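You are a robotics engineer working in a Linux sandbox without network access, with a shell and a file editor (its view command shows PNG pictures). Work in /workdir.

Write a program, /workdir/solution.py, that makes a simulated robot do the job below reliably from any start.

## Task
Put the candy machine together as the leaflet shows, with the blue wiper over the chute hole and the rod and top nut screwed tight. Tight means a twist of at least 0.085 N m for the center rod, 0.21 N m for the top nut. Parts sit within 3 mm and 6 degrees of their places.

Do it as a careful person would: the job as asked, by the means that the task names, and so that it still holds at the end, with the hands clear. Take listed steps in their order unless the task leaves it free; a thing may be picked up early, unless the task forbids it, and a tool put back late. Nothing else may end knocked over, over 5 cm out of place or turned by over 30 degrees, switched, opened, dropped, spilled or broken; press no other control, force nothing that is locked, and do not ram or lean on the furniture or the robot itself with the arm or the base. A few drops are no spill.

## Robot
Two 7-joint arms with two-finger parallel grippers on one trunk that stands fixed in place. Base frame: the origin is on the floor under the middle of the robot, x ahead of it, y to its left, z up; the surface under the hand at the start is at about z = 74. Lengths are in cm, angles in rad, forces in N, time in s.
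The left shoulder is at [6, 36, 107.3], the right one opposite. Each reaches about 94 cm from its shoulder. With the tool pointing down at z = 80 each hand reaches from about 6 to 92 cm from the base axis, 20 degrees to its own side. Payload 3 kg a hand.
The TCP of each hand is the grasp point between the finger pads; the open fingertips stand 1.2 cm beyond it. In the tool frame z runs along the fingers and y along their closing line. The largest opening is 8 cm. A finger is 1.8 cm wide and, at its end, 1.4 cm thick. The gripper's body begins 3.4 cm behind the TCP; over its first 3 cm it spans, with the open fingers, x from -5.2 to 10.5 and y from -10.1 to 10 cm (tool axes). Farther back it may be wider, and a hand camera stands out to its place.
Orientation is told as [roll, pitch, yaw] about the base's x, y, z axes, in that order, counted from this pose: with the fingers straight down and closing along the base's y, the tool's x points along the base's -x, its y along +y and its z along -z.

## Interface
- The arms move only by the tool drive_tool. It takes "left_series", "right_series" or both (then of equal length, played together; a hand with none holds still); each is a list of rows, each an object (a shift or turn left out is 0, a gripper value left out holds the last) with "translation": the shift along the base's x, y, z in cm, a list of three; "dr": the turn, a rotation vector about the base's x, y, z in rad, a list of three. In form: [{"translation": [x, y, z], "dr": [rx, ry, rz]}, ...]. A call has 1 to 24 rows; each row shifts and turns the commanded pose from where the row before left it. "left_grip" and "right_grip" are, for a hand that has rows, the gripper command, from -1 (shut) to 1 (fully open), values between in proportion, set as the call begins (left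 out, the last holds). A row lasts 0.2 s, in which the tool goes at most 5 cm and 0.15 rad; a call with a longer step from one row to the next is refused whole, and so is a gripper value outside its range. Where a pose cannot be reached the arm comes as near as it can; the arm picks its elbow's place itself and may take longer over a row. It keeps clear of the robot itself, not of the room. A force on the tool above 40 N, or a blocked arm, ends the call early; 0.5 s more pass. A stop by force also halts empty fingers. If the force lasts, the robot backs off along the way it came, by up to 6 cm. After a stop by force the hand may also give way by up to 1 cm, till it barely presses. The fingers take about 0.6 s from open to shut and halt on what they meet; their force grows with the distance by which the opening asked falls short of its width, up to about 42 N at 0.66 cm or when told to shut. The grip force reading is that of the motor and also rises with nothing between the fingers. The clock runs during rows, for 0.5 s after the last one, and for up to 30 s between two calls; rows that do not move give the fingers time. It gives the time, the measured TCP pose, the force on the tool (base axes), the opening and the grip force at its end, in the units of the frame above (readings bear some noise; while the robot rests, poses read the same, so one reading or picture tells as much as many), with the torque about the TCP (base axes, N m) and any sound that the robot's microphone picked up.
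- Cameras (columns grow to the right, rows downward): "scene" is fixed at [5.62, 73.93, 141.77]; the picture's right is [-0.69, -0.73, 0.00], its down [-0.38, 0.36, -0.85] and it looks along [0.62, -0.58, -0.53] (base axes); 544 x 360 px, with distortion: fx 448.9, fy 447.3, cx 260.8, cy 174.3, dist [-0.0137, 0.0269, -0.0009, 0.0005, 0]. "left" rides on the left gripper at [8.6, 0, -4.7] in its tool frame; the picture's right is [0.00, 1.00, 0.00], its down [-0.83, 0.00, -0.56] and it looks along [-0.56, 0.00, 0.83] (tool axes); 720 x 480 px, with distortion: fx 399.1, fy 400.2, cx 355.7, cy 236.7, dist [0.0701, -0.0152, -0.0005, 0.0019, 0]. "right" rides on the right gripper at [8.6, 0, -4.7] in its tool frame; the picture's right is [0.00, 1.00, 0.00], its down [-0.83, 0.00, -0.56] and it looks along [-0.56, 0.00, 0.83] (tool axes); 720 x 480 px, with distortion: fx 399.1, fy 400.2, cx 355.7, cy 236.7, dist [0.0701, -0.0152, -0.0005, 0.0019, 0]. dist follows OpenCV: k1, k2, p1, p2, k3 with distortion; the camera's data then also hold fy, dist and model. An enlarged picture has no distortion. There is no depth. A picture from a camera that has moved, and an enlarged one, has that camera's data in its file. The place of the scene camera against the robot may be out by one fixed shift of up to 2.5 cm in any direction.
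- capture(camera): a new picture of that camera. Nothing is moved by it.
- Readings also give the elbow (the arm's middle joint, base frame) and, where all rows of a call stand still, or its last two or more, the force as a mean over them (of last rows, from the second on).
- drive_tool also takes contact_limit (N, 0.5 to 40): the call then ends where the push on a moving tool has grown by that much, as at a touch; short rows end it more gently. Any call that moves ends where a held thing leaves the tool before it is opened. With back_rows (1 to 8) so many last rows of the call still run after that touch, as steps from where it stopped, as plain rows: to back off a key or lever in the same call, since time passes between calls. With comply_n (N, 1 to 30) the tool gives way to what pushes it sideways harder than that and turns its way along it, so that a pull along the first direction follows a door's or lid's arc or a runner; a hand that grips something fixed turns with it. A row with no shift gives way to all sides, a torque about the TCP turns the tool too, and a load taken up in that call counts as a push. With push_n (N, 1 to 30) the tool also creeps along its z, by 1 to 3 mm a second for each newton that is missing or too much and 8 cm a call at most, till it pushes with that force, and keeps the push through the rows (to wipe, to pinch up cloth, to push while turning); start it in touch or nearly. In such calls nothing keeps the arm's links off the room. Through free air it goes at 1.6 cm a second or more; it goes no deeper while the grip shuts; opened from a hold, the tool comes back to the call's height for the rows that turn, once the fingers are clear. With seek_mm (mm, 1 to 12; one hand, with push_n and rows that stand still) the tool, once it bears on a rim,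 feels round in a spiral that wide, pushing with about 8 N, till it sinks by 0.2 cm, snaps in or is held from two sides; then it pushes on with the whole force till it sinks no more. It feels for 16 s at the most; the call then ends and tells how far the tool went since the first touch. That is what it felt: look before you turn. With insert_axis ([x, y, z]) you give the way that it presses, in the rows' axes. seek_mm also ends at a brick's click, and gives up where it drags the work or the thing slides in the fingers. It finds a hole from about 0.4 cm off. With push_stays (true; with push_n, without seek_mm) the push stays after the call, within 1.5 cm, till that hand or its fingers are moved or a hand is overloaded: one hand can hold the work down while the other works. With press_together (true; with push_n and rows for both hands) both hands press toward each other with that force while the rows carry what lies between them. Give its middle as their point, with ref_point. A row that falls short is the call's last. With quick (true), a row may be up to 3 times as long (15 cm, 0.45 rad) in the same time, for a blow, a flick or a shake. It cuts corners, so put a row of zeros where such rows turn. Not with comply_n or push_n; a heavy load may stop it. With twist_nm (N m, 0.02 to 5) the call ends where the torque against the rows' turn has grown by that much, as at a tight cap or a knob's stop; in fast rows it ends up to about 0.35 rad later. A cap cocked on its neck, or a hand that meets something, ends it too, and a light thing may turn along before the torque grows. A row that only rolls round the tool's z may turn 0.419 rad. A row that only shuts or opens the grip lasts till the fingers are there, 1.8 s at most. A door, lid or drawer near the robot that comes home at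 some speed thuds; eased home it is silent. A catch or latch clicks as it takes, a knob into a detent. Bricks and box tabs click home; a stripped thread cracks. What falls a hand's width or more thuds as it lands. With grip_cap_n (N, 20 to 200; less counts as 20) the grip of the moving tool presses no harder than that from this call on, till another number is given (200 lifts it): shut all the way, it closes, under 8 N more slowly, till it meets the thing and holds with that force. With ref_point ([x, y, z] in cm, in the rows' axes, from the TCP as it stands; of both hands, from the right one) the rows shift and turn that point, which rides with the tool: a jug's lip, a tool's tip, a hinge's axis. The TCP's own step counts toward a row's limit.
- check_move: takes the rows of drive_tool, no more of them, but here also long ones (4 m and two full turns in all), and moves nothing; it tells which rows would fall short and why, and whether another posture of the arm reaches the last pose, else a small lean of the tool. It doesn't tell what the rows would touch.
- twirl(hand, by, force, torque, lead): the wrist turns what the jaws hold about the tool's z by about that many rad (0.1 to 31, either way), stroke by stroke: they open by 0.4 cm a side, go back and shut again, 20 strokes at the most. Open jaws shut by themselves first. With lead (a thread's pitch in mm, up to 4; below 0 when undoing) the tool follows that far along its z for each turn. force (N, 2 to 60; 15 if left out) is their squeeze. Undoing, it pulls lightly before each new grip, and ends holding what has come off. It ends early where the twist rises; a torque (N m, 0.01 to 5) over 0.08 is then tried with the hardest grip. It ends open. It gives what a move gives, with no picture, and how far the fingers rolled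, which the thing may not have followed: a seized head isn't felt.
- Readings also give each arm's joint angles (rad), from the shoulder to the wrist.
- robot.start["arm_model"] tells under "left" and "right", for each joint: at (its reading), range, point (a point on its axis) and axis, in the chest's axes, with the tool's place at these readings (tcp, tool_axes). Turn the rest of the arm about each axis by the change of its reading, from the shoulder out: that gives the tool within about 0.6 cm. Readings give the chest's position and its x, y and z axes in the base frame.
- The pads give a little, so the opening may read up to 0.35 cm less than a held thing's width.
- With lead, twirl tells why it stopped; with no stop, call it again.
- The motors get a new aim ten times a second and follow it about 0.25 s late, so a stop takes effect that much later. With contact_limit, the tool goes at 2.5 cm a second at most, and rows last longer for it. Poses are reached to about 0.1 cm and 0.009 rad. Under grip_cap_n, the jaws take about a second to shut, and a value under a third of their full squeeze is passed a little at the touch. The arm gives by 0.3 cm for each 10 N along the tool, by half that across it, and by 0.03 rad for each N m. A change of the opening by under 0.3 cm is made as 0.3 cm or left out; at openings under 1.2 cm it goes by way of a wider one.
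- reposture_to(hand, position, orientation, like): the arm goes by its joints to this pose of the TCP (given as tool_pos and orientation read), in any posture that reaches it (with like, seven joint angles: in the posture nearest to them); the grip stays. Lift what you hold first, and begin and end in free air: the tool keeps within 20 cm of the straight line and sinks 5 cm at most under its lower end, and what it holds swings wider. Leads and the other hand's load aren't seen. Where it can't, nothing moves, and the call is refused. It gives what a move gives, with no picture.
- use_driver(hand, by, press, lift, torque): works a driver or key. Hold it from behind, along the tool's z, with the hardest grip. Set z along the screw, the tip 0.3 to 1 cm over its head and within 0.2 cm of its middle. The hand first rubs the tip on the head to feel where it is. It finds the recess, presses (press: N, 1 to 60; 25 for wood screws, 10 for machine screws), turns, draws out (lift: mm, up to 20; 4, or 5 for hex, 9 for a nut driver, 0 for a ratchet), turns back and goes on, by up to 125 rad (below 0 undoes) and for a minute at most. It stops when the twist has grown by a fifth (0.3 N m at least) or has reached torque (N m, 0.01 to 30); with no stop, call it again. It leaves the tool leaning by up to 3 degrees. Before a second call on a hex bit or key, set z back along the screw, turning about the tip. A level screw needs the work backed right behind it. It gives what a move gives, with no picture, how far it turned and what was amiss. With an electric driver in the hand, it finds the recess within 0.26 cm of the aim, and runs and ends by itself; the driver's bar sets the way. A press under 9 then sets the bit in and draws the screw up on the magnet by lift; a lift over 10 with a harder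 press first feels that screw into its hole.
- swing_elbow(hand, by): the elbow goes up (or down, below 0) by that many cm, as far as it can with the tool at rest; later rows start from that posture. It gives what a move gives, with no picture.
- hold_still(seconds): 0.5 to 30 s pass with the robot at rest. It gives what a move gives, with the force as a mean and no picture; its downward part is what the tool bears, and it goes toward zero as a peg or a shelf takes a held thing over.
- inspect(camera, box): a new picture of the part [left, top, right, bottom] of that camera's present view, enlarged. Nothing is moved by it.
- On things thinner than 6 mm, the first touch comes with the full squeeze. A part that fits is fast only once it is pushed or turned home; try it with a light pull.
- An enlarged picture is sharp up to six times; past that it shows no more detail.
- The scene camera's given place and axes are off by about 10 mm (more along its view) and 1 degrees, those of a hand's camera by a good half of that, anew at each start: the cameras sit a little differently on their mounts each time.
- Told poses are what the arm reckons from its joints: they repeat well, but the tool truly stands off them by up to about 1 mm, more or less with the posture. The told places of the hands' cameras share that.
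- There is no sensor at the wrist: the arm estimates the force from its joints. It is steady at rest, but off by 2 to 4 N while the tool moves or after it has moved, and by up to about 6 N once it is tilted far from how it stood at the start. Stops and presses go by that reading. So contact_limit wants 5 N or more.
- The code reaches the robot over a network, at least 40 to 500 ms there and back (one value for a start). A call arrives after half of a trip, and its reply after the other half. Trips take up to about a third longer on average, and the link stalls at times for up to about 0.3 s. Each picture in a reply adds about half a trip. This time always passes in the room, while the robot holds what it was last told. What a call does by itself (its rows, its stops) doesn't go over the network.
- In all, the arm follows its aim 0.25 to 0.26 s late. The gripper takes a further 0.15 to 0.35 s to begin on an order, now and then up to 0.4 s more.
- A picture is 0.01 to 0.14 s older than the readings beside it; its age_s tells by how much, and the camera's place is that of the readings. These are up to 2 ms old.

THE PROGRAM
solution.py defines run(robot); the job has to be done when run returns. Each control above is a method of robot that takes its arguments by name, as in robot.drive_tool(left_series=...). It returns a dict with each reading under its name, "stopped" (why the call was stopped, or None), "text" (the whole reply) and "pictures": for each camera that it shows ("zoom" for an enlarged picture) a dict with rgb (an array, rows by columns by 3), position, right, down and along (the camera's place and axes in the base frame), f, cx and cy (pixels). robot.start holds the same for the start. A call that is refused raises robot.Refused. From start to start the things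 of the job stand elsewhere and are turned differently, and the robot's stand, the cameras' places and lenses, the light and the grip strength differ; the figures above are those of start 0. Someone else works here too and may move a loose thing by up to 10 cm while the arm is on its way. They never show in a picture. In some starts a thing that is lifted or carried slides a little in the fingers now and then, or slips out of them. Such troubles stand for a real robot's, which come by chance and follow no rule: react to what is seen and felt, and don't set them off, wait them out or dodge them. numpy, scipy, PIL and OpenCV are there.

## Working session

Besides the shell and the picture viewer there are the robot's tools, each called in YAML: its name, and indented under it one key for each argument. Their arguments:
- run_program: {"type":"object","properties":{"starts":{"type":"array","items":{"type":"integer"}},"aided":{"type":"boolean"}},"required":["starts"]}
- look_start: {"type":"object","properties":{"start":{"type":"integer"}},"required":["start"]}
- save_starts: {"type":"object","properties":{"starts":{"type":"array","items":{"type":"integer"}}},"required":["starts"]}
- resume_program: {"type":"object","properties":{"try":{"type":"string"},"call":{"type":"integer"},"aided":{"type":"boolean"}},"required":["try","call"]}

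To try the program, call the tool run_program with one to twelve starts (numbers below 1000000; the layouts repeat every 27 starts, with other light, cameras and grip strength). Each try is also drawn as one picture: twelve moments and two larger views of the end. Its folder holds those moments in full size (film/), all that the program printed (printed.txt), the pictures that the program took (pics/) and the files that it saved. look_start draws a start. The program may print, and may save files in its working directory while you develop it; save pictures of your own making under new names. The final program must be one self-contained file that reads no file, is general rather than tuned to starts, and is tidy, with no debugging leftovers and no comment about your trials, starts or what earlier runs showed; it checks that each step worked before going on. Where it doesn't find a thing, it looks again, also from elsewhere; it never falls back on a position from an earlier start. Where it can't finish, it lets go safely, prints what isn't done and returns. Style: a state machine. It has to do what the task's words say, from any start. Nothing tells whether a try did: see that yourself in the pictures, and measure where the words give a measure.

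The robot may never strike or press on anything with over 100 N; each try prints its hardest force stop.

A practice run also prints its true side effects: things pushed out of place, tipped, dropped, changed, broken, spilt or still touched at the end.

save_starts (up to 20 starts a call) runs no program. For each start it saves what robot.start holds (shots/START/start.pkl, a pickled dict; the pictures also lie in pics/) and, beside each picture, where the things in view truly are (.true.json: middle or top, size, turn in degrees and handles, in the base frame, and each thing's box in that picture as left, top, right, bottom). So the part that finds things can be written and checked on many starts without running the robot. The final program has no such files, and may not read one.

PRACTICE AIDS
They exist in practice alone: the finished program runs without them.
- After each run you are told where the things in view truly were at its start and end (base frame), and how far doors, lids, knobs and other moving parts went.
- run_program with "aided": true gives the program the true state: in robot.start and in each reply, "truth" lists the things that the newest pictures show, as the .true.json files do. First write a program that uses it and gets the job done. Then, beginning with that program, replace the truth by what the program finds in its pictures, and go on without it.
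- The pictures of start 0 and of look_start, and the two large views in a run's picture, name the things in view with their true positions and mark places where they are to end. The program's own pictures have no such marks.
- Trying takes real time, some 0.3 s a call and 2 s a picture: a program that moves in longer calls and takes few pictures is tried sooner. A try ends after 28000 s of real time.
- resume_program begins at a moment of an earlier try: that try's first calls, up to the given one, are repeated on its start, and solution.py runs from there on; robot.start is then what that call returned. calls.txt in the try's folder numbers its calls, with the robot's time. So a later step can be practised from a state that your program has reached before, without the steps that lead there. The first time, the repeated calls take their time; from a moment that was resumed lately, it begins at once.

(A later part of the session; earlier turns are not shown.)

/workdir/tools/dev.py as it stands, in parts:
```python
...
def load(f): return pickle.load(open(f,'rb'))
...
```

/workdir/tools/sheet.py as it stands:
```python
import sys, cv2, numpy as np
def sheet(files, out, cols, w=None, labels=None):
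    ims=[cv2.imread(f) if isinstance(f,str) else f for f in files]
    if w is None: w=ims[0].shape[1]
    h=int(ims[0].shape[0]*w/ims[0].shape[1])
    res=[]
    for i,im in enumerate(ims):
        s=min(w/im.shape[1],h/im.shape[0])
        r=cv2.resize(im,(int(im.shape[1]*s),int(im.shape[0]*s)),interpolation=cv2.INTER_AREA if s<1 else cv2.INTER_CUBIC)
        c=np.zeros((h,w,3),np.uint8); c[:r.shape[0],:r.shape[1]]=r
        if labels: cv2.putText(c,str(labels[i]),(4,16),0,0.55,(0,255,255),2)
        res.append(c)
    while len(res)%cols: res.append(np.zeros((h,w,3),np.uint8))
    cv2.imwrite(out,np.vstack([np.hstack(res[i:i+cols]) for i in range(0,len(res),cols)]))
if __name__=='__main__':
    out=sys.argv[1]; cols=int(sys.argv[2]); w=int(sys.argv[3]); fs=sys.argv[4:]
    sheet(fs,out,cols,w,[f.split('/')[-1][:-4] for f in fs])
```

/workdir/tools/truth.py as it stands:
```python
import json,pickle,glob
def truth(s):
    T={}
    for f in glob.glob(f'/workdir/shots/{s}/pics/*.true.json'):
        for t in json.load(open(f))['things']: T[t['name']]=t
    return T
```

```bash
cd /workdir && cat src/j_job.py && ls runs/048_start1000/*.state && cat runs/048_start1000/printed.txt | head -40
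```

```text
# ---------------------------------------------------------------- the job

TRIES = 10


class State(Enum):
    PREPARE = auto()
    SURVEY = auto()
    CHOOSE = auto()
    LOCATE = auto()
    FIND = auto()
    BRING_OUT = auto()
    PASS_OVER = auto()
    SET_DOWN = auto()
    PICK = auto()
    FIT = auto()
    SCREW = auto()
    CHECK = auto()
    RECOVER = auto()
    FINISH = auto()
    END = auto()


class Job:
    """The state machine. Each state is a method that does one step, checks it and gives the next state."""

    def __init__(self, robot):
        self.robot = robot
        self.worker = Worker(robot)
        self.room = self.worker.room
        self.part = self.hand = None
        self.failures = Counter()

    def run(self, state=State.PREPARE):
        while state is not State.END:
            try:
                state = getattr(self, state.name.lower())()
            except (Trouble, self.robot.Refused) as trouble:
                print(f'{state.name.lower()}: {trouble}')
                self.failures[self.part] += getattr(trouble, 'tries', 1)
                state = State.RECOVER if self.failures[self.part] <= TRIES else State.FINISH

    def prepare(self):
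        worker = self.worker
        for hand in worker.hands:
            hand.move(shifted(hand.pose, max(worker.home(hand)[2, 3] - 2 - hand.pose[2, 3], 0) * UP))
            hand.move(worker.home(hand))
            if hand.calibrate() < 0.5:
                raise Trouble(f'the {hand.side} camera does not show its fingers')
        return State.SURVEY

    def survey(self):
        self.worker.find_machine()
        self.worker.survey()
        return State.CHOOSE

    def shut_in(self, part):
        """Whether no grasp will suit a part when its turn comes."""
        return (part.pose is not None and self.failures[part] < 2
                and not plan_grasps(self.worker.hands, self.room.before(part), part))

    def can_fit(self):
        """Whether the part that is held can go to its seat as it is."""
        return self.room.due(self.part) and bool(plan_seatings(self.hand, self.room))

    def choose(self):
        waiting = [part for part in self.room.parts if not part.done()]
        if not waiting:
            return State.FINISH
        part = self.part = waiting[0]
        if part.pose is None:
            return State.FIND
        if part.placed:
            return State.SCREW
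        if part.name == 'globe':
            for later in filter(self.shut_in, waiting[1:]):
                self.part = later
                return State.BRING_OUT
        return State.PICK

    def locate(self):
        self.worker.find_machine()
        return State.FIND

    def find(self):
        self.worker.find_again(self.part)
        self.room.judge(self.part)
        return State.CHOOSE

    def bring_out(self):
        """Gets a part out of a place or a pose from which it cannot go straight to its seat."""
        worker, part = self.worker, self.part
        for grip in part.grips():
            grasps = plan_any_grasps(worker.hands, self.room, part, grip)
            if grasps:
                self.hand = worker.pick(part, grip, grasps)
                return State.PASS_OVER if grip.below else State.SET_DOWN
        raise Trouble(f'no grasp suits the {part.name}')

    def pass_over(self):
        meetings = plan_meetings(self.hand, self.worker.other(self.hand), self.room)
        if meetings:
            self.hand = self.worker.pass_over(self.hand, meetings)
        return State.FIT if self.can_fit() else State.SET_DOWN

    def set_down(self):
        self.worker.set_down(self.hand)
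        return State.LOCATE

    def pick(self):
        grasps = plan_grasps(self.worker.hands, self.room, self.part)
        if not grasps:
            return State.BRING_OUT
        self.hand = self.worker.pick(self.part, self.part.grip, grasps)
        return State.FIT

    def fit(self):
        worker, hand, part = self.worker, self.hand, self.part
        seat = worker.carry(hand)
        for height in part.stops:
            worker.aim(hand, seat, height)
        if not worker.lower(hand, seat):
            raise Trouble(f'the {part.name} does not go down into its seat')
        worker.let_go(hand)
        return State.CHECK

    def screw(self):
        self.hand = self.worker.screw(self.part)
        if not self.part.tight:
            raise Trouble(f'the {self.part.name} does not get tight')
        return State.CHECK

    def check(self):
        part, tight = self.part, self.part.tight
        self.worker.sight_seated(self.hand, part)
        self.room.judge(part)
        if not part.placed or tight and not part.tight:
            aside, above, angle = self.room.seat_error(part)
            raise Trouble(f'the {part.name} is {aside:.2f} cm beside its seat, {above:.2f} cm above it '
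                          f'and {np.degrees(angle):.0f} degrees off')
        return State.CHOOSE

    def recover(self):
        """Backs off and takes up the step anew. A load gets one more try, and is then put down."""
        worker, part = self.worker, self.part
        for hand in worker.empty_first():
            worker.withdraw(hand)
        if part is None:
            return State.SURVEY if all(hand.mount is not NOMINAL_MOUNT for hand in worker.hands) else State.PREPARE
        self.hand = next((hand for hand in worker.hands if hand.load), None)
        if self.hand:
            if self.failures[part] % 2 == 0:
                return State.SET_DOWN
            return State.FIT if self.can_fit() else State.PASS_OVER if self.hand.hold[2, 2] > -0.3 else State.SET_DOWN
        part.placed = False
        if part.pose is not None:
            self.room.let_fall(part)
        return State.LOCATE

    def finish(self):
        """Puts down what is still held, takes the hands away and tells what is not done."""
        worker = self.worker
        for step in 2 * [worker.withdraw, lambda hand: hand.load and worker.set_down(hand)] + [worker.park]:
            for hand in worker.empty_first():
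                try:
                    step(hand)
                except (Trouble, self.robot.Refused) as trouble:
                    print(f'finish: {trouble}')
        for part in self.room.parts:
            if not part.done():
                print(f'not done: the {part.name} is not {"screwed tight" if part.placed else "in its place"}')
        return State.END


def run(robot):
    Job(robot).run()
runs/048_start1000/s0000_prepare_.state
runs/048_start1000/s0036_survey_.state
runs/048_start1000/s0138_choose_.state
runs/048_start1000/s0138_pick_gear.state
runs/048_start1000/s0151_recover_gear.state
runs/048_start1000/s0153_locate_gear.state
runs/048_start1000/s0163_find_gear.state
runs/048_start1000/s0179_choose_gear.state
runs/048_start1000/s0179_pick_gear.state
runs/048_start1000/s0195_fit_gear.state
runs/048_start1000/s0200_recover_gear.state
runs/048_start1000/s0203_set_down_gear.state
runs/048_start1000/s0207_recover_gear.state
runs/048_start1000/s0210_fit_gear.state
runs/048_start1000/s0215_recover_gear.state
runs/048_start1000/s0218_set_down_gear.state
runs/048_start1000/s0222_recover_gear.state
runs/048_start1000/s0225_fit_gear.state
runs/048_start1000/s0230_recover_gear.state
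runs/048_start1000/s0233_set_down_gear.state
runs/048_start1000/s0237_recover_gear.state
runs/048_start1000/s0240_fit_gear.state
runs/048_start1000/s0245_recover_gear.state
runs/048_start1000/s0248_set_down_gear.state
runs/048_start1000/s0252_recover_gear.state
runs/048_start1000/s0255_fit_gear.state
runs/048_start1000/s0260_recover_gear.state
runs/048_start1000/s0263_set_down_gear.state
runs/048_start1000/s0267_finish_gear.state
runs/048_start1000/start.state
pick: the gear slipped out of the fingers
fit: no way leads to the next place
set_down: no way leads to the next place
fit: no way leads to the next place
set_down: no way leads to the next place
fit: no way leads to the next place
set_down: no way leads to the next place
fit: no way leads to the next place
set_down: no way leads to the next place
fit: no way leads to the next place
set_down: no way leads to the next place
finish: no way leads to the next place
finish: no way leads to the next place
finish: no way leads the right hand home
not done: the gear is not in its place
not done: the wheel is not in its place
not done: the wiper is not in its place
not done: the rod is not in its place
not done: the globe is not in its place
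not done: the lid is not in its place
not done: the nut is not in its place
not done: the dish is not in its place
```

```bash
cd /workdir && cat exp/common.py | head -120; grep -n "" runs/048_start1000/log.txt | awk -F: '{print}' | sed -n '1,400p' | grep -n -E "^[0-9]+:(17[5-9]|18[0-9]|19[0-9]|20[0-9]) " | cut -c1-260 | head -60
```

```text
import pickle, time, functools, traceback, base64, zlib
np.set_printoptions(precision=3,suppress=True,linewidth=200)
_n=[0]; LOG=open('log.txt','w'); _depth=[0]; _room=[None]; _calls=[0]; _now=[0.0]; STATE=None
def log(*a): print(*a,file=LOG,flush=True)
class Counting:
    def __init__(s,robot): s._r=robot; s.start=robot.start; s.Refused=robot.Refused
    def __getattr__(s,k):
        f=getattr(s._r,k)
        def w(**a):
            _calls[0]+=1
            try: r=f(**a)
            except s.Refused as e: log('    REFUSED',k,e); raise
            _now[0]=r.get('t',_now[0])
            snd=[l for l in r['text'].split('\n') if 'sound' in l.lower() or 'heard' in l.lower()]
            if snd: log('    SOUND',snd)
            return r
        return w
def keep(name,view,items=(),gamma=0.7):
    im=(255*(view.rgb[:,:,::-1]/255.)**gamma).astype(np.uint8).copy()
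    for k,(shape,T) in enumerate(items):
        for u,v in view.project(apply(T,view.sight(shape,T).points)): cv2.circle(im,(int(u*16),int(v*16)),20,[(0,255,0),(255,0,255),(255,255,0),(0,255,255)][k%4],-1,cv2.LINE_AA,4)
    cv2.imwrite(f'k{view.n:03d}_{name}.jpg',im)
def show(T): return f"{T[:3,3].round(3)} lean {np.degrees(lean_of(T)):.1f}@{np.degrees(bearing(T[:3,2])):.0f} yaw {np.degrees(bearing(T[:3,0])):.1f}"
def _name(shape):
    if isinstance(shape,list): shape=shape[-1]
    if shape is MACHINE: return 'machine'
    if shape is FITTED_ROD: return 'fittedrod'
    for p in _room[0].parts:
        if p.shape is shape: return p.name
    return 'other'
def _vdump(v): return dict(png=cv2.imencode('.png',v.rgb)[1],f=v.f,cx=v.centre[0],cy=v.centre[1],camera=v.camera,**v.info)
def _vload(d,room):
    d=dict(d,rgb=cv2.imdecode(d['png'],1)); sh={p.name:p.shape for p in room.parts}; sh['machine']=MACHINE
    v=View(d,d['camera'],[(fingers_shape(d['width']),d['tool'])]+[(sh[k],T) for k,T in d['screens']])
    v.info={k:d[k] for k in ('wide','tool','width','side','screens','machine','poses','point','n')}; v.n=d['n']
    if d['wide']: v.filled=cv2.morphologyEx((v.rgb.sum(-1)>0).astype(np.float32),cv2.MORPH_CLOSE,np.ones((5,5),np.uint8))
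    return v
_look=Hand.look
def look(self,point=None,size=None,screens=()):
    v=_look(self,point,size,screens); _n[0]+=1; v.n=_n[0]
    v.info=dict(wide=point is None,tool=self.measured,width=self.width,side=self.side,n=v.n,
        screens=[(_name(s),T) for s,T in screens],machine=_room[0].machine,poses={p.name:p.pose for p in _room[0].parts},point=point)
    pickle.dump(_vdump(v),open(f'v{v.n:03d}.pkl','wb'))
    return v
Hand.look=look
def _fitlog(fn,isrec=False):
    @functools.wraps(fn)
    def w(*a,**k):
        _depth[0]+=1; t=time.process_time()
        try: fit=fn(*a,**k)
        finally: _depth[0]-=1
        if _depth[0]==0:
            shapes,guess,views=(a[1].shape,None,a[3]) if isrec else a[:3]
            if hasattr(views[0],'n'):
                d='' if guess is None or np.ndim(guess)!=2 else f'd {(fit.pose-guess)[:3,3].round(3)} r {np.degrees(turn_of(fit.pose@inverse(guess))).round(1)}'
                log(f'  {fn.__name__} {_name(shapes)} v{[v.n for v in views]} s={fit.support:.2f} {show(fit.pose)} {d} ({time.process_time()-t:.1f}s)')
                pickle.dump(dict(name=_name(shapes),fn=fn.__name__,guess=tuple(a[2])[:2] if isrec and a[2] is not None else guess,fit=fit.pose,support=fit.support,views=[v.n for v in views]),open(f'f{views[-1].n:03d}_{fn.__name__}.pkl','wb'))
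                for s,v in paired(shapes,views): keep(_name(s),v,[(s,fit.pose)])
        return fit
    return w
refine=_fitlog(refine); search=_fitlog(search); recognise=_fitlog(recognise,True); _ras=recognise_at_seat
def recognise_at_seat(room,part,views): return _fitlog(lambda r,p,x,v:_ras(r,p,v),True)(room,part,None,views)
search_among=_fitlog(search_among)
_drive=Hand.drive; _own=Hand.own_move
def _state(h): return f"c{_calls[0]} t={h.reply['t']:.0f} at {h.measured[:3,3].round(2)} w={h.width:.2f} g={h.reply[h.side+'_grip_force']:.0f} F={h.force.round(1)} M={h.torque.round(2)} e={h.outward*(h.elbow-h.shoulder)[1]:.0f}"
def drive(self,path,**k):
    r=_drive(self,path,**k)
    extra=[l for l in self.reply['text'].split('\n') if l and not l.startswith(('left','right','chest','t:','stopped'))]
    log(f'    {self.side[0]} drive{len(path)} {" ".join(f"{a}={b}" for a,b in k.items())} {_state(self)} off {(self.measured-path[-1])[:3,3].round(2)}',('STOP '+r if r else '')[:160].replace('the force on the tool changed by as much as was asked','TOUCH').split('; the commanded')[0],extra or '') if len(path) else 0
    return r
def own_move(self,control,**k):
    r=_own(self,control,**k); log(f'    {self.side[0]} {control} {k} {_state(self)} stopped={r["stopped"]} |',[l for l in r['text'].split('\n') if not l.startswith(('left','right','chest','t:'))]); return r
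Hand.drive=drive; Hand.own_move=own_move
def _steplog(cls,name):
    fn=getattr(cls,name)
    def w(self,*a,**k):
        log(' >',name,*[x.name for x in a if isinstance(x,Part)])
        r=fn(self,*a,**k)
        if name=='sight_seated': log('  SEAT',a[1].name,np.round(self.room.seat_error(a[1]),3))
        return r
    setattr(cls,name,w)
for _c in (Crew,Worker):
    for _m in list(vars(_c)):
        if callable(vars(_c)[_m]) and _m not in ('__init__','other','free_hands','wide_view','home','park','go','go_to_best','face','put_machine','close_views','empty_first','views_round','find_parts','sight_load','sight_machine','tool_over','clasp','stroke','look_at_machine'): _steplog(_c,_m)
_stroke=Worker.stroke
def stroke(self,hand,part,path,*a,**k):
    r=_stroke(self,hand,part,path,*a,**k); log(f'  TWIST {part.name} {len(path)-1} {r:.2f}'); return r
Worker.stroke=stroke
_go=Crew.go
def go(self,hand,target):
    r=_go(self,hand,target); ly=lean_and_yaw(target)
    log(f'    {hand.side[0]} go {r} {target[:3,3].round(1)} lean {np.degrees(norm(ly[0])):.0f} yaw {np.degrees(ly[1]):.0f} off {norm((hand.measured-target)[:3,3]):.2f} swing {np.degrees(hand.elbow_swing()):.0f} j={hand.joints.round(1)}'); return r
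Crew.go=go
_cal=Hand.calibrate
def calibrate(self):
    s=_cal(self); log('  cal',self.side,round(s,2),self.mount[:3,3]); return s
Hand.calibrate=calibrate
def _plain(x,job):
    if isinstance(x,Part): return ('@part',x.name)
    if isinstance(x,Hand): return ('@hand',x.side)
    if isinstance(x,View): return ('@view',x.n)
    if isinstance(x,Solid): return ('@solid',vars(x))
    if isinstance(x,State): return ('@state',x.name)
    if isinstance(x,Counter): return ('@counter',[(_plain(k,job),v) for k,v in x.items()])
    if isinstance(x,Option): return ('@option',[_plain(y,job) for y in x])
    if type(x) in (list,tuple): return type(x)(_plain(y,job) for y in x)
    return x
def _rich(x,job,views):
    if type(x) is tuple and x and isinstance(x[0],str) and x[0].startswith('@'):
        k,v=x
        if k=='@part': return job.room.part(v)
        if k=='@hand': return job.worker.hands[v=='right']
        if k=='@view': return _vload(views[v],job.room)
        if k=='@state': return State[v]
        if k=='@counter': return Counter({_rich(a,job,views):b for a,b in v})
        if k=='@option': return Option(*[_rich(y,job,views) for y in v])
        if k=='@solid': s=Solid.__new__(Solid); vars(s).update(v); return s
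    if type(x) in (list,tuple): return type(x)(_rich(y,job,views) for y in x)
    return x
```

```bash
cd /workdir && cat tools/sim.py; cat tools/dev.py | head -150
```

```text
"""offline kinematic sim with faked vision: sim.py layouts [move] [drop] [seed]"""
from dev import *
import types, io, contextlib, os
class Refused(Exception): pass
def fk(m,ch,q):
    T=pose(ch); P=[];A=[]
    for p,a,d in zip(m['P'],m['A'],q-m['at']):
        P.append(apply(T,p)); A.append(T[:3,:3]@a); R=cv2.Rodrigues(a*d)[0]; T=T@pose(p-R@p,R)
    return np.array(P),np.array(A),T@m['T']
class Sim:
    Refused=Refused
    def __init__(s,n,seed,move=0,drop=0):
        s.start=load(f'/workdir/shots/{n}/start.pkl'); s.ch=np.array(s.start['chest position']); s.true=true_room(n); s.rng=np.random.default_rng(seed*100+n)
        s.move,s.drop=move,drop; s.dropped=[]; s.notes=[]; s.t=0; s.emax=-9; s.swings=0; s.state=''; s.held={}; s.turned=Counter(); s.near=99; s.j2=9; s.hh=99
        if n%27 in (2,22): p=s.true.part('nut'); p.pose=p.pose@lift(2.25)@pose(rotation=turn([np.pi,0,0]))
        s.m={};s.q={};s.cmd={};s.w={}
        for k in ('left','right'):
            m=s.m[k]=dict(s.start['arm_model'][k]); m.update(P=np.array(m['point']),A=unit(np.array(m['axis'])),at=np.array(m['at']),T=pose(m['tcp'],Rotation.from_matrix(np.array(m['tool_axes']).T).as_matrix()),R=np.array(m['range']))
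            s.q[k]=np.array(s.start[k+'_joint angles']); s.cmd[k]=s.tool(k); s.w[k]=8.0
        s.start=dict(s.start,**s.reply())
    def tool(s,k): return fk(s.m[k],s.ch,s.q[k])[2]
    def reply(s,stopped=None,mz=0):
        r=dict(stopped=stopped,text='',t=s.t)
        for k in s.q:
            P,A,T=fk(s.m[k],s.ch,s.q[k])
            r.update({k+'_tool_pos':T[:3,3],k+'_orientation':Rotation.from_matrix(T[:3,:3]@DOWN).as_euler('xyz'),k+'_width':s.w[k],k+'_force':[0,0,0],k+'_wrist_torque':[0,0,mz],k+'_joint angles':s.q[k],k+'_elbow':P[3]})
        return r
    def ik(s,k,q,T):
        m=s.m[k]
        for it in range(8):
            P,A,X=fk(m,s.ch,q); e=np.r_[(T-X)[:3,3]/100,turn_of(T@inverse(X))]
            if norm(e)<3e-4: break
            J=np.r_[np.cross(A,X[:3,3]-P).T/100,A.T]; free=np.ones(7)
            for _ in range(2):
                Jf=J*free; d=Jf.T@np.linalg.solve(Jf@Jf.T+1e-4*np.eye(6),e); d*=min(1,0.3/max(abs(d).max(),1e-9))
                bad=(q+d<m['R'][:,0]+.02)|(q+d>m['R'][:,1]-.02)
                if not bad.any(): break
                free[bad]=0
            q=np.clip(q+d,m['R'][:,0]+.02,m['R'][:,1]-.02)
        return q,norm(e[:3])>0.005 or norm(e[3:])>0.04
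    def step(s,T,row): return pose(T[:3,3]+row['translation'],turn(row['dr'])@T[:3,:3])
    def check_move(s,**a):
        k='left' if 'left_series' in a else 'right'; q,T=s.q[k],s.cmd[k]
        for row in a[k+'_series']:
            n=int(max(norm(row['translation'])/4,norm(row['dr'])/.13))+1
            for i in range(n):
                T=s.step(T,{x:np.array(row[x])/n for x in row}); q,short=s.ik(k,q,T)
            if short: s.note('check short'); return dict(text='fall short')
        return dict(text='ok')
    def note(s,x):
        x=f'[{s.state}] {x}'
        if x not in s.notes: s.notes.append(x)
    def hold_still(s,seconds): s.t+=seconds; return s.reply()
    def swing_elbow(s,hand,by):
        k=hand; s.swings+=1; q=s.q[k]; T=s.tool(k); s.t+=1.5
        for _ in range(60):
            P,A,X=fk(s.m[k],s.ch,q); n=np.linalg.svd(np.r_[np.cross(A,X[:3,3]-P).T/100,A.T])[2][-1]
            v=(np.cross(A[:3],P[3]-P[:3])*n[:3,None]).sum(0)
            if abs(v[2])<0.15*norm(v): break
            q=s.ik(k,q+0.03*n*np.sign(v[2]),T)[0]
        s.q[k]=q; s.cmd[k]=s.tool(k); return s.reply()
    def reposture_to(s,hand,like,position,orientation):
        k=hand; s.q[k]=s.ik(k,np.array(like),s.tool(k))[0]; s.cmd[k]=s.tool(k); s.note('reposture'); return s.reply()
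    def ground(s,p,T):
        if p.on_post() and s.true.over_well(T) or not p.on_post() and norm((T-s.true.machine@p.seat)[:2,3])<1:
            return T[2,3]-74-p.seat[2,3]-(max(p.thread.length-s.turned[p.name]*.1/6.283,0) if p.thread else 0)
        return apply(T,p.points())[:,2].min()-74.45
    def drive_tool(s,**a):
        k='left' if 'left_series' in a else 'right'; stopped=None; mz=0; s.t+=0.8
        if k+'_grip' in a:
            w=(a[k+'_grip']+1)*4
            if w>s.w[k]: s.held.pop(k,None); s.w[k]=w
            elif k not in s.held:
                s.w[k]=w; T=s.tool(k)
                for p in s.true.parts:
                    L=apply(inverse(p.pose),T[:3,3])
                    if w==0 and s.job.part and np.hypot(*L[:2])<1.7 and -1.5<L[2]<p.shape.height+1.3 and (not p.placed or p.name==s.job.part.name):
                        s.held[k]=(p,inverse(T)@p.pose); s.w[k]=(p.grip if p.name=='rod' else p.under if p.under and abs(apply(inverse(p.pose),apply(T,.75*UP))[2]-p.under.z-.75)<abs(apply(inverse(p.pose),apply(T,.75*UP))[2]-p.grip.z+.75) else p.grip).width-0.1
        for row in a[k+'_series']:
            if norm(row['translation'])>5 or norm(row['dr'])>0.15: raise Refused('long row')
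            T=s.cmd[k]=s.step(s.cmd[k],row); s.q[k],short=s.ik(k,s.q[k],T); s.t+=0.2
            if short: s.cmd[k]=s.tool(k); s.note('short'); break
            P=fk(s.m[k],s.ch,s.q[k])[0]; e=(P[3]-P[0])[1]*(1 if k=='left' else -1); s.j2=min(s.j2,s.q[k][1])
            ey=apply(inverse(s.true.machine),P[3])[1]
            if k=='right' and e>s.emax: s.emax,s.eat=e,f'{s.state} y={ey:.0f} j={s.q[k].round(1)}'
            if k=='right' and ey>52: s.note(f'ELBOW at wall {apply(inverse(s.true.machine),P[3]).round(-1)}')
            pts=np.r_[HAND_BODY,finger_points(s.w[k])]; p=None
            if k in s.held:
                p,H=s.held[k]
                if p.placed and p.thread and 'SCREW' in s.state:
                    s.turned[p.name]-=row['dr'][2]; mz=0.3*(s.turned[p.name]>37.7)
                    p.pose=shifted(p.pose,-s.ground(p,p.pose)*UP)
                else:
                    p.pose=T@H; g=s.ground(p,p.pose); p.placed=False
                    if g<-0.01 and row['translation'][2]<0 and 'contact_limit' in a:
                        s.cmd[k]=shifted(T,-g*UP); s.q[k]=s.ik(k,s.q[k],s.cmd[k])[0]; p.pose=s.cmd[k]@H; stopped='touch'; p.placed=norm((p.pose-s.true.machine@p.seat)[:2,3])<1; break
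                    if s.drop and 'contact_limit' not in a and g>3 and s.rng.random()<0.035 and p.name in os.environ.get('ONLY',p.name) and p.name not in s.dropped and not s.dropped.append(p.name) and 35<apply(inverse(s.true.machine),T[:3,3])[0]*-1+55:
                        s.drop-=1; s.held.pop(k); s.w[k]=0; s.scatter(p,5,True); stopped='left'; break
            c=s.true.clearance(T[None],pts,p or s.job.part and s.true.part(s.job.part.name),0.0)[0]
            if c<-0.1: s.note(f'HIT {k} {c:.0f}')
            o='left' if k=='right' else 'right'; Po=fk(s.m[o],s.ch,s.q[o]); 
            if 'PASS' in s.state:
                d=distance_to(body_solids(Po[2])+finger_solids(Po[2],s.w[o]),apply(T,pts))
                if d<0.1: s.note(f'HANDS {d:.1f}')
            else:
                line=lambda P,X:np.r_[np.linspace(P[3],P[4],8),np.linspace(P[6],X[:3,3],5),apply(X,[[0,8,-7],[0,-8,-7],[8,0,-6]])]
                d=norm(line(P,T)[:,None]-line(Po[0],Po[2]),axis=-1).min()
                if d<s.hh: s.hh,s.hat=d,f'{s.state} {k} {T[:3,3].round(0)}'
        return s.reply(stopped,mz)
    def scatter(s,p,far,tumble=False):
        old=p.pose
        for i in range(300):
            R=turn(UP*s.rng.uniform(0,6.3))@(old[:3,:3] if not tumble else turn([rad(s.rng.choice(dict(rod=[90,90,83,100],nut=[0,180,131,90,45],gear=[0,120,124,180],lid=[0,180,108],dish=[0,180,20],globe=[0,0,60,90]).get(p.name,[0,20]))),0,0]))
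            T=pose(rotation=R); at=apply(old,p.shape.middle)+s.rng.uniform(0.4,1)*(far+i/30)*heading(s.rng.uniform(0,6.3))
            at=at-apply(T,p.shape.middle); at[2]=74.45-apply(T,p.points())[:,2].min(); T=shifted(T,at)
            L=apply(inverse(s.true.machine),apply(T,p.points()))
            if s.true.clearance(T[None],p.points(),p,-3)[0]>0.3 and L[:,0].max()<21: p.pose=T; s.note(f'{"dropped" if tumble else "moved"} {p.name} to {apply(inverse(s.true.machine),p.middle()).round(0)[:2]} lean {np.degrees(lean_of(T)):.0f}'); return
SIM=[None]
def _truth(shape):
    s=SIM[0]; shape=shape[-1] if isinstance(shape,list) else shape
    if shape is MACHINE or shape is FITTED_ROD: return s.true.machine
    for p,q in zip(s.job.room.parts,s.true.parts):
        if p.shape is shape: return q.pose
    return s.true.machine@pose([-10.5,apply(inverse(s.true.machine),s.true.leaflet[0].corners.mean(0))[1],0])
def refine(shape,T,views,*a,**k):
    X=_truth(shape); return Fit(X,.9) if norm((X-T)[:3,3])<1.5 or getattr(shape,'radius',0)>20 else Fit(T,.2)
search=refine
def sees(v,x):
    c=apply(inverse(v.camera),x); return c[2]>0 and abs(c[0]/c[2])<.85 and -.6<c[1]/c[2]<.45
def machine_guesses(v,z): return [SIM[0].true.machine] if sees(v,apply(SIM[0].true.machine,[0,0,5])) else []
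def table_bounds(*a): return (-31,22,-55,65)
def sightings(room,views,part,patch,*a,**k):
    p=SIM[0].true.part(part.name); x=apply(p.pose,patch.marks[0])
    return [Sighting(1,x,patch)] if any(sees(v,x) for v in views) and abs(x[2]-74-patch.height)<3 else []
def recognise(room,part,sg,views,*a):
    p=SIM[0].true.part(part.name); return Fit(p.pose,.9 if norm((apply(p.pose,sg.patch.marks[0])-sg.point)[:2])<3 else .2)
def recognise_at_seat(room,part,views):
    p=SIM[0].true.part(part.name); return Fit(p.pose,.9 if norm((p.pose-room.machine@p.seat)[:2,3])<1 else .2)
def plain_spots(room,views,r): return [(SIM[0].rng.random(),apply(room.frame,[x,y,0])) for x in range(-3,14,4) for y in range(-45,50,6)]
import dev
for _k in 'refine search machine_guesses table_bounds sightings recognise recognise_at_seat plain_spots'.split(): setattr(dev,_k,globals()[_k])
def _look(h,point=None,size=None,screens=()):
    SIM[0].t+=2; C=h.measured@h.mount; v=types.SimpleNamespace(camera=C,eye=C[:3,3]); v.project=lambda x:x; v.contains=lambda x,m:sees(v,x); return v
Hand.look=_look
def _cal(h): h.mount=NOMINAL_MOUNT.copy(); return 1
Hand.calibrate=_cal
_gtb=Crew.go_to_best
def _go(c,options):
    s=SIM[0]; r=_gtb(c,options)
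    if s.move and sys._getframe(1).f_code.co_name=='reach_round' and 'SCREW' not in s.state and s.rng.random()<0.25:
        s.move-=1; s.scatter(s.true.part(s.job.part.name),10)
    return r
Crew.go_to_best=_go
for _s in State:
    if _s is not State.END:
        def _w(self,fn=getattr(Job,_s.name.lower()),name=_s.name):
            SIM[0].state=f'{name} {self.part.name if self.part else ""}'; SIM[0].seq.append(SIM[0].state); return fn(self)
        setattr(Job,_s.name.lower(),_w)
def one(n,seed=0,move=0,drop=0):
    s=SIM[0]=Sim(n,seed,move,drop); s.seq=[]; s.job=Job(s); out=io.StringIO(); t=time.process_time()
    with contextlib.redirect_stdout(out): s.job.run()
    ok=all(p.done() for p in s.job.room.parts)
    s.notes+=[x for a,x in zip(s.seq[1:],s.seq) if 'RECOVER' in a and not ok or 'RECOVER' in a and not move and not drop]
    lines=[l for l in out.getvalue().split('\n') if l and 'no longer where' not in l and 'slipped' not in l]
    return (f'{n}/{seed} {"ok" if ok else "FAIL"} t={s.t:.0f}+{time.process_time()-t:.0f} e={s.emax:.1f} ({s.eat}) sw={s.swings} j2={s.j2:.2f} hh={s.hh:.0f}{s.hat if s.hh<15 else ""} out={sum("BRING" in x for x in s.seq)}'
        +''.join('\n    '+x for x in (s.notes if not ok or lines else [x for x in s.notes if 'moved' not in x and 'dropped' not in x and 'check short' not in x])[:8]+list(dict.fromkeys(lines))[:5]))
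if __name__=='__main__':
    from multiprocessing import Pool
    ns=list(range(27)) if sys.argv[1]=='all' else [int(x) for x in sys.argv[1].split(',')]
    a=[int(x) for x in sys.argv[2:]]+[0,0,0]
    if os.environ.get('PRE'): exec(os.environ['PRE'],vars(dev))
    def f(n): return one(n,a[2],a[0],a[1])
    with Pool(2) as P:
        for r in P.imap(f,ns): print(r,flush=True)
import glob, pickle, sys, time
sys.path.insert(0,'/workdir/tools')
for _f in sorted(glob.glob('/workdir/src/*.py')): exec(compile(open(_f).read(),_f,'exec'))
from sheet import sheet
Room.__init__.__defaults__=(np.array([[59.,45,115],[59,-45,115]]),)
np.set_printoptions(precision=3,suppress=True,linewidth=200)
def load(f): return pickle.load(open(f,'rb'))
def draw(view,items,gamma=0.7):
    im=(255*(view.rgb[:,:,::-1]/255.)**gamma).astype(np.uint8).copy()
    for k,(shape,T) in enumerate(items):
        for u,v in view.project(apply(T,view.sight(shape,T).points)): cv2.circle(im,(int(u*16),int(v*16)),22,[(0,255,0),(255,0,255),(255,255,0),(0,255,255)][k%4],-1,cv2.LINE_AA,4)
    return im
def shapefit(make,p0,groups,reaches=(0.3,0.15,0.08,0.05,0.04),fixed=(),slack=(0.1,0.002),poseprior=(1,1,1,1,1,1),verbose=True):
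    """groups: list of [T, [views], (extra args)]; each view gets its own small slack"""
    names=[k for k in p0 if k not in fixed]; p=dict(p0)
    Ts=[g[0].copy() for g in groups]; V=[(gi,v) for gi,g in enumerate(groups) for v in g[1]]
    D=[np.zeros(6) for _ in V]
    from scipy.spatial import cKDTree
    for reach in reaches:
        mk=lambda q,v:(make(q,v.width) if hasattr(v,'width') and make.__code__.co_argcount>1 else make(q))
        M=[]; cache={}
        for vi,(gi,v) in enumerate(V):
            key=getattr(v,'width',0) if make.__code__.co_argcount>1 else 0
            if key not in cache: cache[key]=(mk(p,v),[mk({**p,k:p[k]+1e-4},v) for k in names])
            sh,ds=cache[key]
            T=nudged(Ts[gi],D[vi],sh.middle); s=v.sight(sh,T)
            if not len(s.points): continue
            eye=apply(inverse(T),v.eye); allp=sh.edges(eye)[0]; idx=cKDTree(allp).query(s.points)[1]
            dP=[]
            for d in ds:
                q=d.edges(eye)[0]
                dP.append((q[idx]-allp[idx])/1e-4 if len(q)==len(allp) else (q[cKDTree(q).query(s.points)[1]]-s.points)/1e-4*0)
            W=apply(T,s.points); px,n=picture_normals(v,W,s.tangents@T[:3,:3].T)
            span=max(3,reach*v.scale(apply(T,sh.middle))); off,st=v.edges_near(px,n,span)
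            sl=np.stack([((v.project(W+1e-3*d)-px)*n).sum(1) for d in np.eye(3)],1)/1e-3
            Jp=np.c_[sl,np.cross(W-apply(T,sh.middle),sl)]
            J=np.zeros((len(W),len(names)+6*len(Ts)+6*len(V)))
            for i in range(len(names)): J[:,i]=(dP[i]@T[:3,:3].T*sl).sum(1)
            o=len(names); J[:,o+6*gi:o+6*gi+6]=Jp; o+=6*len(Ts); J[:,o+6*vi:o+6*vi+6]=Jp
            M.append((J,off,st,span))
        x=np.zeros(M[0][0].shape[1])
        pr=np.r_[np.full(len(names),1/0.3),np.tile(1/np.array(poseprior,float),len(Ts)),np.tile(np.r_[[1/slack[0]]*3,[1/slack[1]]*3]*3,len(V))]
        x0=np.r_[np.zeros(len(x)-6*len(V)),-np.concatenate(D)]
        for w in (0.7,0.5,0.35,0.25,0.18,0.18):
            A=[np.diag(pr)];b=[pr*x0]
            for J,off,st,span in M:
                g=off-(J@x)[:,None]; ww=st/(1+(g/(w*span))**2)**2; k=np.arange(len(g)),ww.argmax(1); ww=np.sqrt(ww[k])/(w*span)
                A.append(J*ww[:,None]); b.append(off[k]*ww)
            A=np.concatenate(A); x=np.linalg.lstsq(A,np.concatenate(b),rcond=None)[0]
        for i,k in enumerate(names): p[k]+=x[i]
        o=len(names)
        for gi in range(len(Ts)): Ts[gi]=nudged(Ts[gi],x[o+6*gi:o+6*gi+6],sh.middle)
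        o+=6*len(Ts)
        for vi in range(len(V)): D[vi]=D[vi]+x[o+6*vi:o+6*vi+6]
    sd=np.sqrt(np.diag(np.linalg.inv(A.T@A)))
    if verbose: print(' '.join(f'{k}={p[k]:.3f}({sd[i]:.3f})' for i,k in enumerate(names)))
    return p,Ts,[(v,mk(p,v),nudged(Ts[gi],D[vi],sh.middle)) for vi,(gi,v) in enumerate(V)],np.array(D)
MOUNT0=NOMINAL_MOUNT
from truth import truth
NAMES=dict(gear='drive gear',wheel='portion wheel',wiper='wiper',rod='center rod',globe='globe',lid='globe lid',nut='top nut',dish='catch dish')
class FakeRobot:
    def __init__(s,n): s.start=load(f'/workdir/shots/{n}/start.pkl')
def true_room(n):
    T=truth(n); room=Room()
    b=T.get('candy machine base',dict(centre=[70.8,5.2,80.5],yaw=-90)); yaw=rad(b['yaw']-90)
    room.machine=pose(np.r_[b['centre'][:2],74]-3.2*heading(yaw))@spin(yaw)
    room.frame=room.machine
    L=T.get('candy machine leaflet'); y=apply(inverse(room.machine),L['centre'])[1] if L else 0; room.bounds=(-31,22,-55,65)
    room.put_leaflet(room.machine@pose([-10.9,y,0]),21.3 if L else 24)
    for p in room.parts:
        t=T[NAMES[p.name]]; p.pose=pose(np.array(t['centre'])-p.shape.middle)@spin(rad(t['yaw']))
        if p.name=='wiper': p.pose=p.pose@spin(-np.pi/2)@pose([-1.55,0,0])
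    return room
def sview(f):
    d=load(f); v=View(d,d['camera'],[(fingers_shape(d['width']),d['tool']),(MACHINE,d['machine'])]); v.d=d
    v.filled=cv2.morphologyEx((v.rgb.sum(-1)>0).astype(np.float32),cv2.MORPH_CLOSE,np.ones((5,5),np.uint8)); return v
def vload(run,n):
    d=load(f'{run}/v{n:03d}.pkl'); d['rgb']=cv2.imdecode(d['png'],1); room=Room(); sh={p.name:p.shape for p in room.parts}; sh['machine']=MACHINE
    v=View(d,d['camera'],[(fingers_shape(d['width']),d['tool'])]+[(sh[k],T) for k,T in d['screens']]); v.d=d
    if d['wide']: v.filled=cv2.morphologyEx((v.rgb.sum(-1)>0).astype(np.float32),cv2.MORPH_CLOSE,np.ones((5,5),np.uint8))
    return v
def show(T): return f"{T[:3,3].round(3)} lean {np.degrees(lean_of(T)):.1f}@{np.degrees(bearing(T[:3,2])):.0f} yaw {np.degrees(bearing(T[:3,0])):.1f}"
def state_crew(f,n):
    """offline Worker from a saved state; n = layout for the start's data"""
    S=load(f); c=Worker(FakeRobot(n)); room=c.room
    for k,h in enumerate(c.hands): h.mount=S['mounts'][k]; h.shoulder=S['shoulder'][k]; h.pose=h.measured=c.home(h)
    room.machine=S['machine']; room.frame=S.get('frame',S['machine']); room.bounds=S['bounds']
    room.leaflet=[block(T,*np.c_[-half,half].ravel()) for T,half in S['leaflet']]
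    for p in room.parts: p.pose,p.placed,p.seat=S['parts'][p.name]
    for h,(name,hold) in zip(c.hands,S.get('loads',[(None,None)]*2)): h.load=name and room.part(name); h.hold=hold
    return c
def job_at(f):
    """offline Job from a state file of the new common.py"""
    import os, types
    src=open('/workdir/exp/common.py').read(); g=globals()
    if '_rich' not in g:
        for name in ('_vload','_rich','_objs'):
            import re
            m=re.search(r'^def %s\(.*?(?=^\S)'%name,src,re.S|re.M); exec(m.group(0),g)
    d=os.path.dirname(f); S=load(f); R=types.SimpleNamespace(start=load(d+'/start.state'),Refused=KeyError); job=Job(R)
    def find(n): return load(next(x for x in [d+f'/v{n:03d}.pkl']+sorted(glob.glob(f'/workdir/runs/*_{d.split("_")[-1]}/v{n:03d}.pkl'))[::-1] if os.path.exists(x)))
    views={n:find(n) for n in S['views']}
    for o,dd in zip(_objs(job),S['objs']): vars(o).update({k:_rich(v,job,views) for k,v in dd.items()})
    return job
import json,os
def ppic(run,n):
    f=glob.glob(f'/workdir/runs/{run}/pics/{n:03d}_*.json')[0]; d=json.load(open(f)); d['rgb']=cv2.imread(f[:-4]+'png')[:,:,::-1].copy()
    R=Rotation.from_matrix(np.c_[d['right'],d['down'],d['along']]).as_matrix(); d['tool']=pose(d['position'],R)@inverse(NOMINAL_MOUNT); return d
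def pnums(run): return sorted(int(os.path.basename(f).split('_')[0]) for f in glob.glob(f'/workdir/runs/{run}/pics/*.json'))[3:]
def pmounts(run):
    f=f'/workdir/runs/{run}/mounts.pkl'
    if not os.path.exists(f):
        N=iter(pnums(run)); M={}
        for side in ('left','right'):
            h=Hand(FakeRobot(0),side)
            h.finger_views=lambda w,boxes:[(w,View(ppic(run,next(N)),NOMINAL_MOUNT)) for b in boxes]
            print('cal',side,h.calibrate(),h.mount[:3,3]); M[side]=h.mount
        pickle.dump(M,open(f,'wb'))
    return load(f)
def pview(run,n,side,width=8.0,screens=()):
    d=ppic(run,n); v=View(d,d['tool']@pmounts(run)[side],[(fingers_shape(width),d['tool']),*screens]); v.d=d; v.n=n; return v
```

```bash
cd /workdir && grep -n -E " go |swing_elbow|reposture|===|^[A-Z]|STATE" runs/048_start1000/log.txt | sed -n '20,75p' | cut -c1-230; tools/py - <<'E'
from dev import *
s=load('/workdir/runs/048_start1000/start.state')
m=s['arm_model']['right']
for k in m: print(k,np.array(m[k]))
E
```

```text
82:    r go True [ 41.1 -48.8  94.1] lean 4 yaw 120 off 0.08 swing 10 j=[ 0.1 -0.4 -0.5  2.8 -0.4  0.6 -2.2]
84:    r go True [ 34.2 -47.9  94.1] lean 4 yaw 30 off 0.01 swing 5 j=[-0.2 -0.5 -0.2  2.9 -0.2  0.8 -0.7]
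89:    r go True [ 27.6 -68.6 104.1] lean 4 yaw -0 off 0.05 swing 10 j=[-0.5 -0.5 -0.4  2.6 -0.3  1.1 -0.7]
91:    r go True [ 36.1 -75.9 104.1] lean 4 yaw 90 off 0.07 swing 7 j=[-0.2 -0.2 -0.7  2.3 -0.2  0.9 -2.3]
96:    r reposture_to {'like': [-0.946, 0.017179656874369877, 0.0, 2.484, -0.04, 0.574, -2.482], 'position': [34.06, -75.56, 92.82], 'orientation': [-0.007, 0.077, 1.571]} c131 t=209 at [ 34.06 -75.54  92.81] w=8.00 g=0 F=[-1.5 -0
98:    r go True [ 34.1 -75.5  92.8] lean 4 yaw 90 off 0.03 swing 0 j=[-0.6  0.  -0.4  2.5 -0.1  0.6 -2.5]
100:    r go True [ 29.6 -72.3  92.8] lean 4 yaw -0 off 0.06 swing 2 j=[-0.6 -0.1 -0.4  2.6 -0.2  0.7 -0.9]
107:    r go False [ 35.3 -40.6  82. ] lean 45 yaw 119 off 33.96 swing 2 j=[-0.6 -0.1 -0.4  2.6 -0.2  0.7 -0.9]
109:    r go True [ 38.3 -40.6  82.5] lean 38 yaw 56 off 0.07 swing 5 j=[-0.3  0.1  0.4  2.8 -1.   0.8  0. ]
129:    r go True [ 49.3 -40.7 111.6] lean 4 yaw -0 off 0.05 swing 2 j=[-0.2 -0.3  0.1  2.3  0.   1.3 -0.1]
132:    r go True [ 62.4 -43.6  97. ] lean 4 yaw 90 off 0.08 swing 1 j=[-0.2  0.2  0.1  2.1 -0.1  0.8 -1.6]
137:    r go True [ 38.7 -50.  103.5] lean 14 yaw 90 off 0.08 swing 1 j=[-0.3 -0.6 -0.   2.8 -0.3  0.9 -1.7]
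139:    r go True [ 33.8 -41.2 103.5] lean 14 yaw -45 off 0.09 swing 13 j=[-0.6 -0.7  0.3  2.8  0.3  1.3  0.3]
143:    r go True [ 34.1 -41.7  94.1] lean 4 yaw -45 off 0.04 swing 14 j=[-0.6 -0.6  0.5  3.   0.4  0.9  0.3]
145:    r go True [ 34.9 -48.6  94.1] lean 4 yaw 45 off 0.05 swing 3 j=[-0.5 -0.5  0.1  2.9 -0.   0.7 -1.2]
153:    r swing_elbow {'by': 20} c183 t=314 at [ 35.17 -40.69  81.97] w=4.02 g=0 F=[-1.8 -1.   1.8] M=[ 0.28 -0.13  0.12] e=-30 stopped=None | []
155:    r go True [ 35.2 -40.6  82. ] lean 44 yaw 123 off 0.07 swing 51 j=[-1.4 -1.   2.3  2.8  2.4  0.  -3.5]
170:    r go False [ 63.1 -41.5  94.5] lean 33 yaw 74 off 29.36 swing 60 j=[-1.3 -1.1  2.2  2.8  2.2  0.2 -3.2]
171:    r go False [ 63.1 -41.6  94.5] lean 33 yaw -106 off 29.37 swing 60 j=[-1.3 -1.1  2.2  2.8  2.2  0.2 -3.2]
172:    r go False [ 63.1 -41.5  94.5] lean 33 yaw -46 off 29.38 swing 60 j=[-1.3 -1.1  2.2  2.8  2.2  0.2 -3.2]
173:    r go False [ 63.1 -41.5  94.5] lean 33 yaw 14 off 29.37 swing 60 j=[-1.3 -1.1  2.2  2.8  2.2  0.2 -3.2]
174:    r go False [ 63.1 -41.5  94.5] lean 33 yaw 134 off 29.35 swing 60 j=[-1.3 -1.1  2.2  2.8  2.2  0.2 -3.2]
185:    r go False [ 13.5 -70.8  81.5] lean 33 yaw -0 off 37.59 swing 50 j=[-1.2 -0.8  2.1  2.9  2.  -0.1 -3.2]
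186:    r go False [ 15.6 -73.   81.5] lean 33 yaw -0 off 38.23 swing 50 j=[-1.2 -0.8  2.1  2.9  2.  -0.1 -3.2]
187:    r go False [ 78.  -16.7  81.5] lean 33 yaw -105 off 49.32 swing 50 j=[-1.2 -0.8  2.1  2.9  2.  -0.1 -3.2]
188:    r go False [ 17.9 -66.7  81.5] lean 33 yaw -45 off 31.78 swing 50 j=[-1.2 -0.8  2.1  2.9  2.  -0.1 -3.2]
189:    r go False [ 15.7 -68.8  81.5] lean 33 yaw -30 off 34.68 swing 50 j=[-1.2 -0.8  2.1  2.9  2.  -0.1 -3.2]
190:    r go False [ 19.9 -68.8  81.5] lean 33 yaw -45 off 32.53 swing 50 j=[-1.2 -0.8  2.1  2.9  2.  -0.1 -3.2]
191:    r go False [ 22.  -71.   81.5] lean 33 yaw -15 off 33.54 swing 50 j=[-1.2 -0.8  2.1  2.9  2.  -0.1 -3.2]
192:    r go False [ 17.8 -70.9  81.5] lean 33 yaw -30 off 35.37 swing 50 j=[-1.2 -0.8  2.1  2.9  2.  -0.1 -3.2]
193:    r go False [ 19.9 -73.1  81.5] lean 33 yaw -30 off 36.30 swing 50 j=[-1.2 -0.8  2.1  2.9  2.  -0.1 -3.2]
194:    r go False [ 17.7 -75.2  81.5] lean 33 yaw -0 off 39.09 swing 50 j=[-1.2 -0.8  2.1  2.9  2.  -0.1 -3.2]
195:    r go False [ 80.1 -18.8  81.5] lean 33 yaw -105 off 50.17 swing 50 j=[-1.2 -0.8  2.1  2.9  2.  -0.1 -3.2]
196:    r go False [ 37.1 -56.4  81.5] lean 33 yaw -120 off 16.76 swing 50 j=[-1.2 -0.8  2.1  2.9  2.  -0.1 -3.2]
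207:    r go False [ 63.1 -41.5  94.5] lean 33 yaw 74 off 29.38 swing 23 j=[-1.2 -0.3  1.9  2.9  2.  -0.5 -3.4]
208:    r go False [ 63.1 -41.6  94.5] lean 33 yaw -106 off 29.41 swing 23 j=[-1.2 -0.3  1.9  2.9  2.  -0.5 -3.4]
209:    r go False [ 63.1 -41.5  94.5] lean 33 yaw -46 off 29.41 swing 23 j=[-1.2 -0.3  1.9  2.9  2.  -0.5 -3.4]
210:    r go False [ 63.1 -41.5  94.5] lean 33 yaw 14 off 29.40 swing 23 j=[-1.2 -0.3  1.9  2.9  2.  -0.5 -3.4]
211:    r go False [ 63.1 -41.5  94.5] lean 33 yaw 134 off 29.38 swing 23 j=[-1.2 -0.3  1.9  2.9  2.  -0.5 -3.4]
222:    r go False [ 13.5 -70.8  81.5] lean 33 yaw -0 off 40.47 swing 21 j=[-0.8 -0.3  1.5  2.9  2.2 -0.6 -3.7]
223:    r go False [ 15.6 -73.   81.5] lean 33 yaw -0 off 41.29 swing 21 j=[-0.8 -0.3  1.5  2.9  2.2 -0.6 -3.7]
224:    r go False [ 78.  -16.7  81.5] lean 33 yaw -105 off 51.19 swing 21 j=[-0.8 -0.3  1.5  2.9  2.2 -0.6 -3.7]
225:    r go False [ 17.9 -66.7  81.5] lean 33 yaw -45 off 35.06 swing 21 j=[-0.8 -0.3  1.5  2.9  2.2 -0.6 -3.7]
226:    r go False [ 15.7 -68.8  81.5] lean 33 yaw -30 off 37.74 swing 21 j=[-0.8 -0.3  1.5  2.9  2.2 -0.6 -3.7]
227:    r go False [ 19.9 -68.8  81.5] lean 33 yaw -45 off 36.00 swing 21 j=[-0.8 -0.3  1.5  2.9  2.2 -0.6 -3.7]
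228:    r go False [ 22.  -71.   81.5] lean 33 yaw -15 off 37.16 swing 21 j=[-0.8 -0.3  1.5  2.9  2.2 -0.6 -3.7]
229:    r go False [ 17.8 -70.9  81.5] lean 33 yaw -30 off 38.62 swing 21 j=[-0.8 -0.3  1.5  2.9  2.2 -0.6 -3.7]
230:    r go False [ 19.9 -73.1  81.5] lean 33 yaw -30 off 39.70 swing 21 j=[-0.8 -0.3  1.5  2.9  2.2 -0.6 -3.7]
231:    r go False [ 17.7 -75.2  81.5] lean 33 yaw -0 off 42.30 swing 21 j=[-0.8 -0.3  1.5  2.9  2.2 -0.6 -3.7]
232:    r go False [ 80.1 -18.8  81.5] lean 33 yaw -105 off 52.19 swing 21 j=[-0.8 -0.3  1.5  2.9  2.2 -0.6 -3.7]
233:    r go False [ 37.1 -56.4  81.5] lean 33 yaw -120 off 22.77 swing 21 j=[-0.8 -0.3  1.5  2.9  2.2 -0.6 -3.7]
244:    r go False [ 63.1 -41.5  94.5] lean 33 yaw 74 off 30.00 swing 21 j=[-0.8 -0.3  1.5  2.9  2.2 -0.6 -3.7]
245:    r go False [ 63.1 -41.6  94.5] lean 33 yaw -106 off 30.02 swing 21 j=[-0.8 -0.3  1.5  2.9  2.2 -0.6 -3.7]
246:    r go False [ 63.1 -41.5  94.5] lean 33 yaw -46 off 30.02 swing 21 j=[-0.8 -0.3  1.5  2.9  2.2 -0.6 -3.7]
247:    r go False [ 63.1 -41.5  94.5] lean 33 yaw 14 off 30.01 swing 21 j=[-0.8 -0.3  1.5  2.9  2.2 -0.6 -3.7]
248:    r go False [ 63.1 -41.5  94.5] lean 33 yaw 134 off 30.00 swing 21 j=[-0.8 -0.3  1.5  2.9  2.2 -0.6 -3.7]
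at [-0.294 -0.425 -0.     2.65   0.     0.916 -0.295]
range [[-2.862  2.862]
 [-1.728  1.728]
 [-2.862  2.862]
 [ 0.105  3.037]
 [-2.862  2.862]
 [-0.576  3.124]
 [-3.648  2.077]]
point [[  6.   -36.     0.  ]
 [  6.   -36.     0.  ]
 [ -6.47 -32.22  28.79]
 [  0.72 -34.4   32.19]
 [ 34.68 -44.7   15.36]
 [ 34.68 -44.7   15.36]
 [ 43.11 -47.26   4.66]]
axis [[ 0.     0.     1.   ]
 [ 0.29   0.957  0.   ]
 [-0.395  0.12   0.911]
 [ 0.29   0.957  0.   ]
 [ 0.759 -0.23  -0.609]
 [ 0.29   0.957  0.   ]
 [ 0.     0.    -1.   ]]
slides [False False False False False False False]
tcp [ 43.11 -47.26  -5.34]
tool_axes [[-1. -0. -0.]
 [-0.  1.  0.]
 [ 0.  0. -1.]]
```

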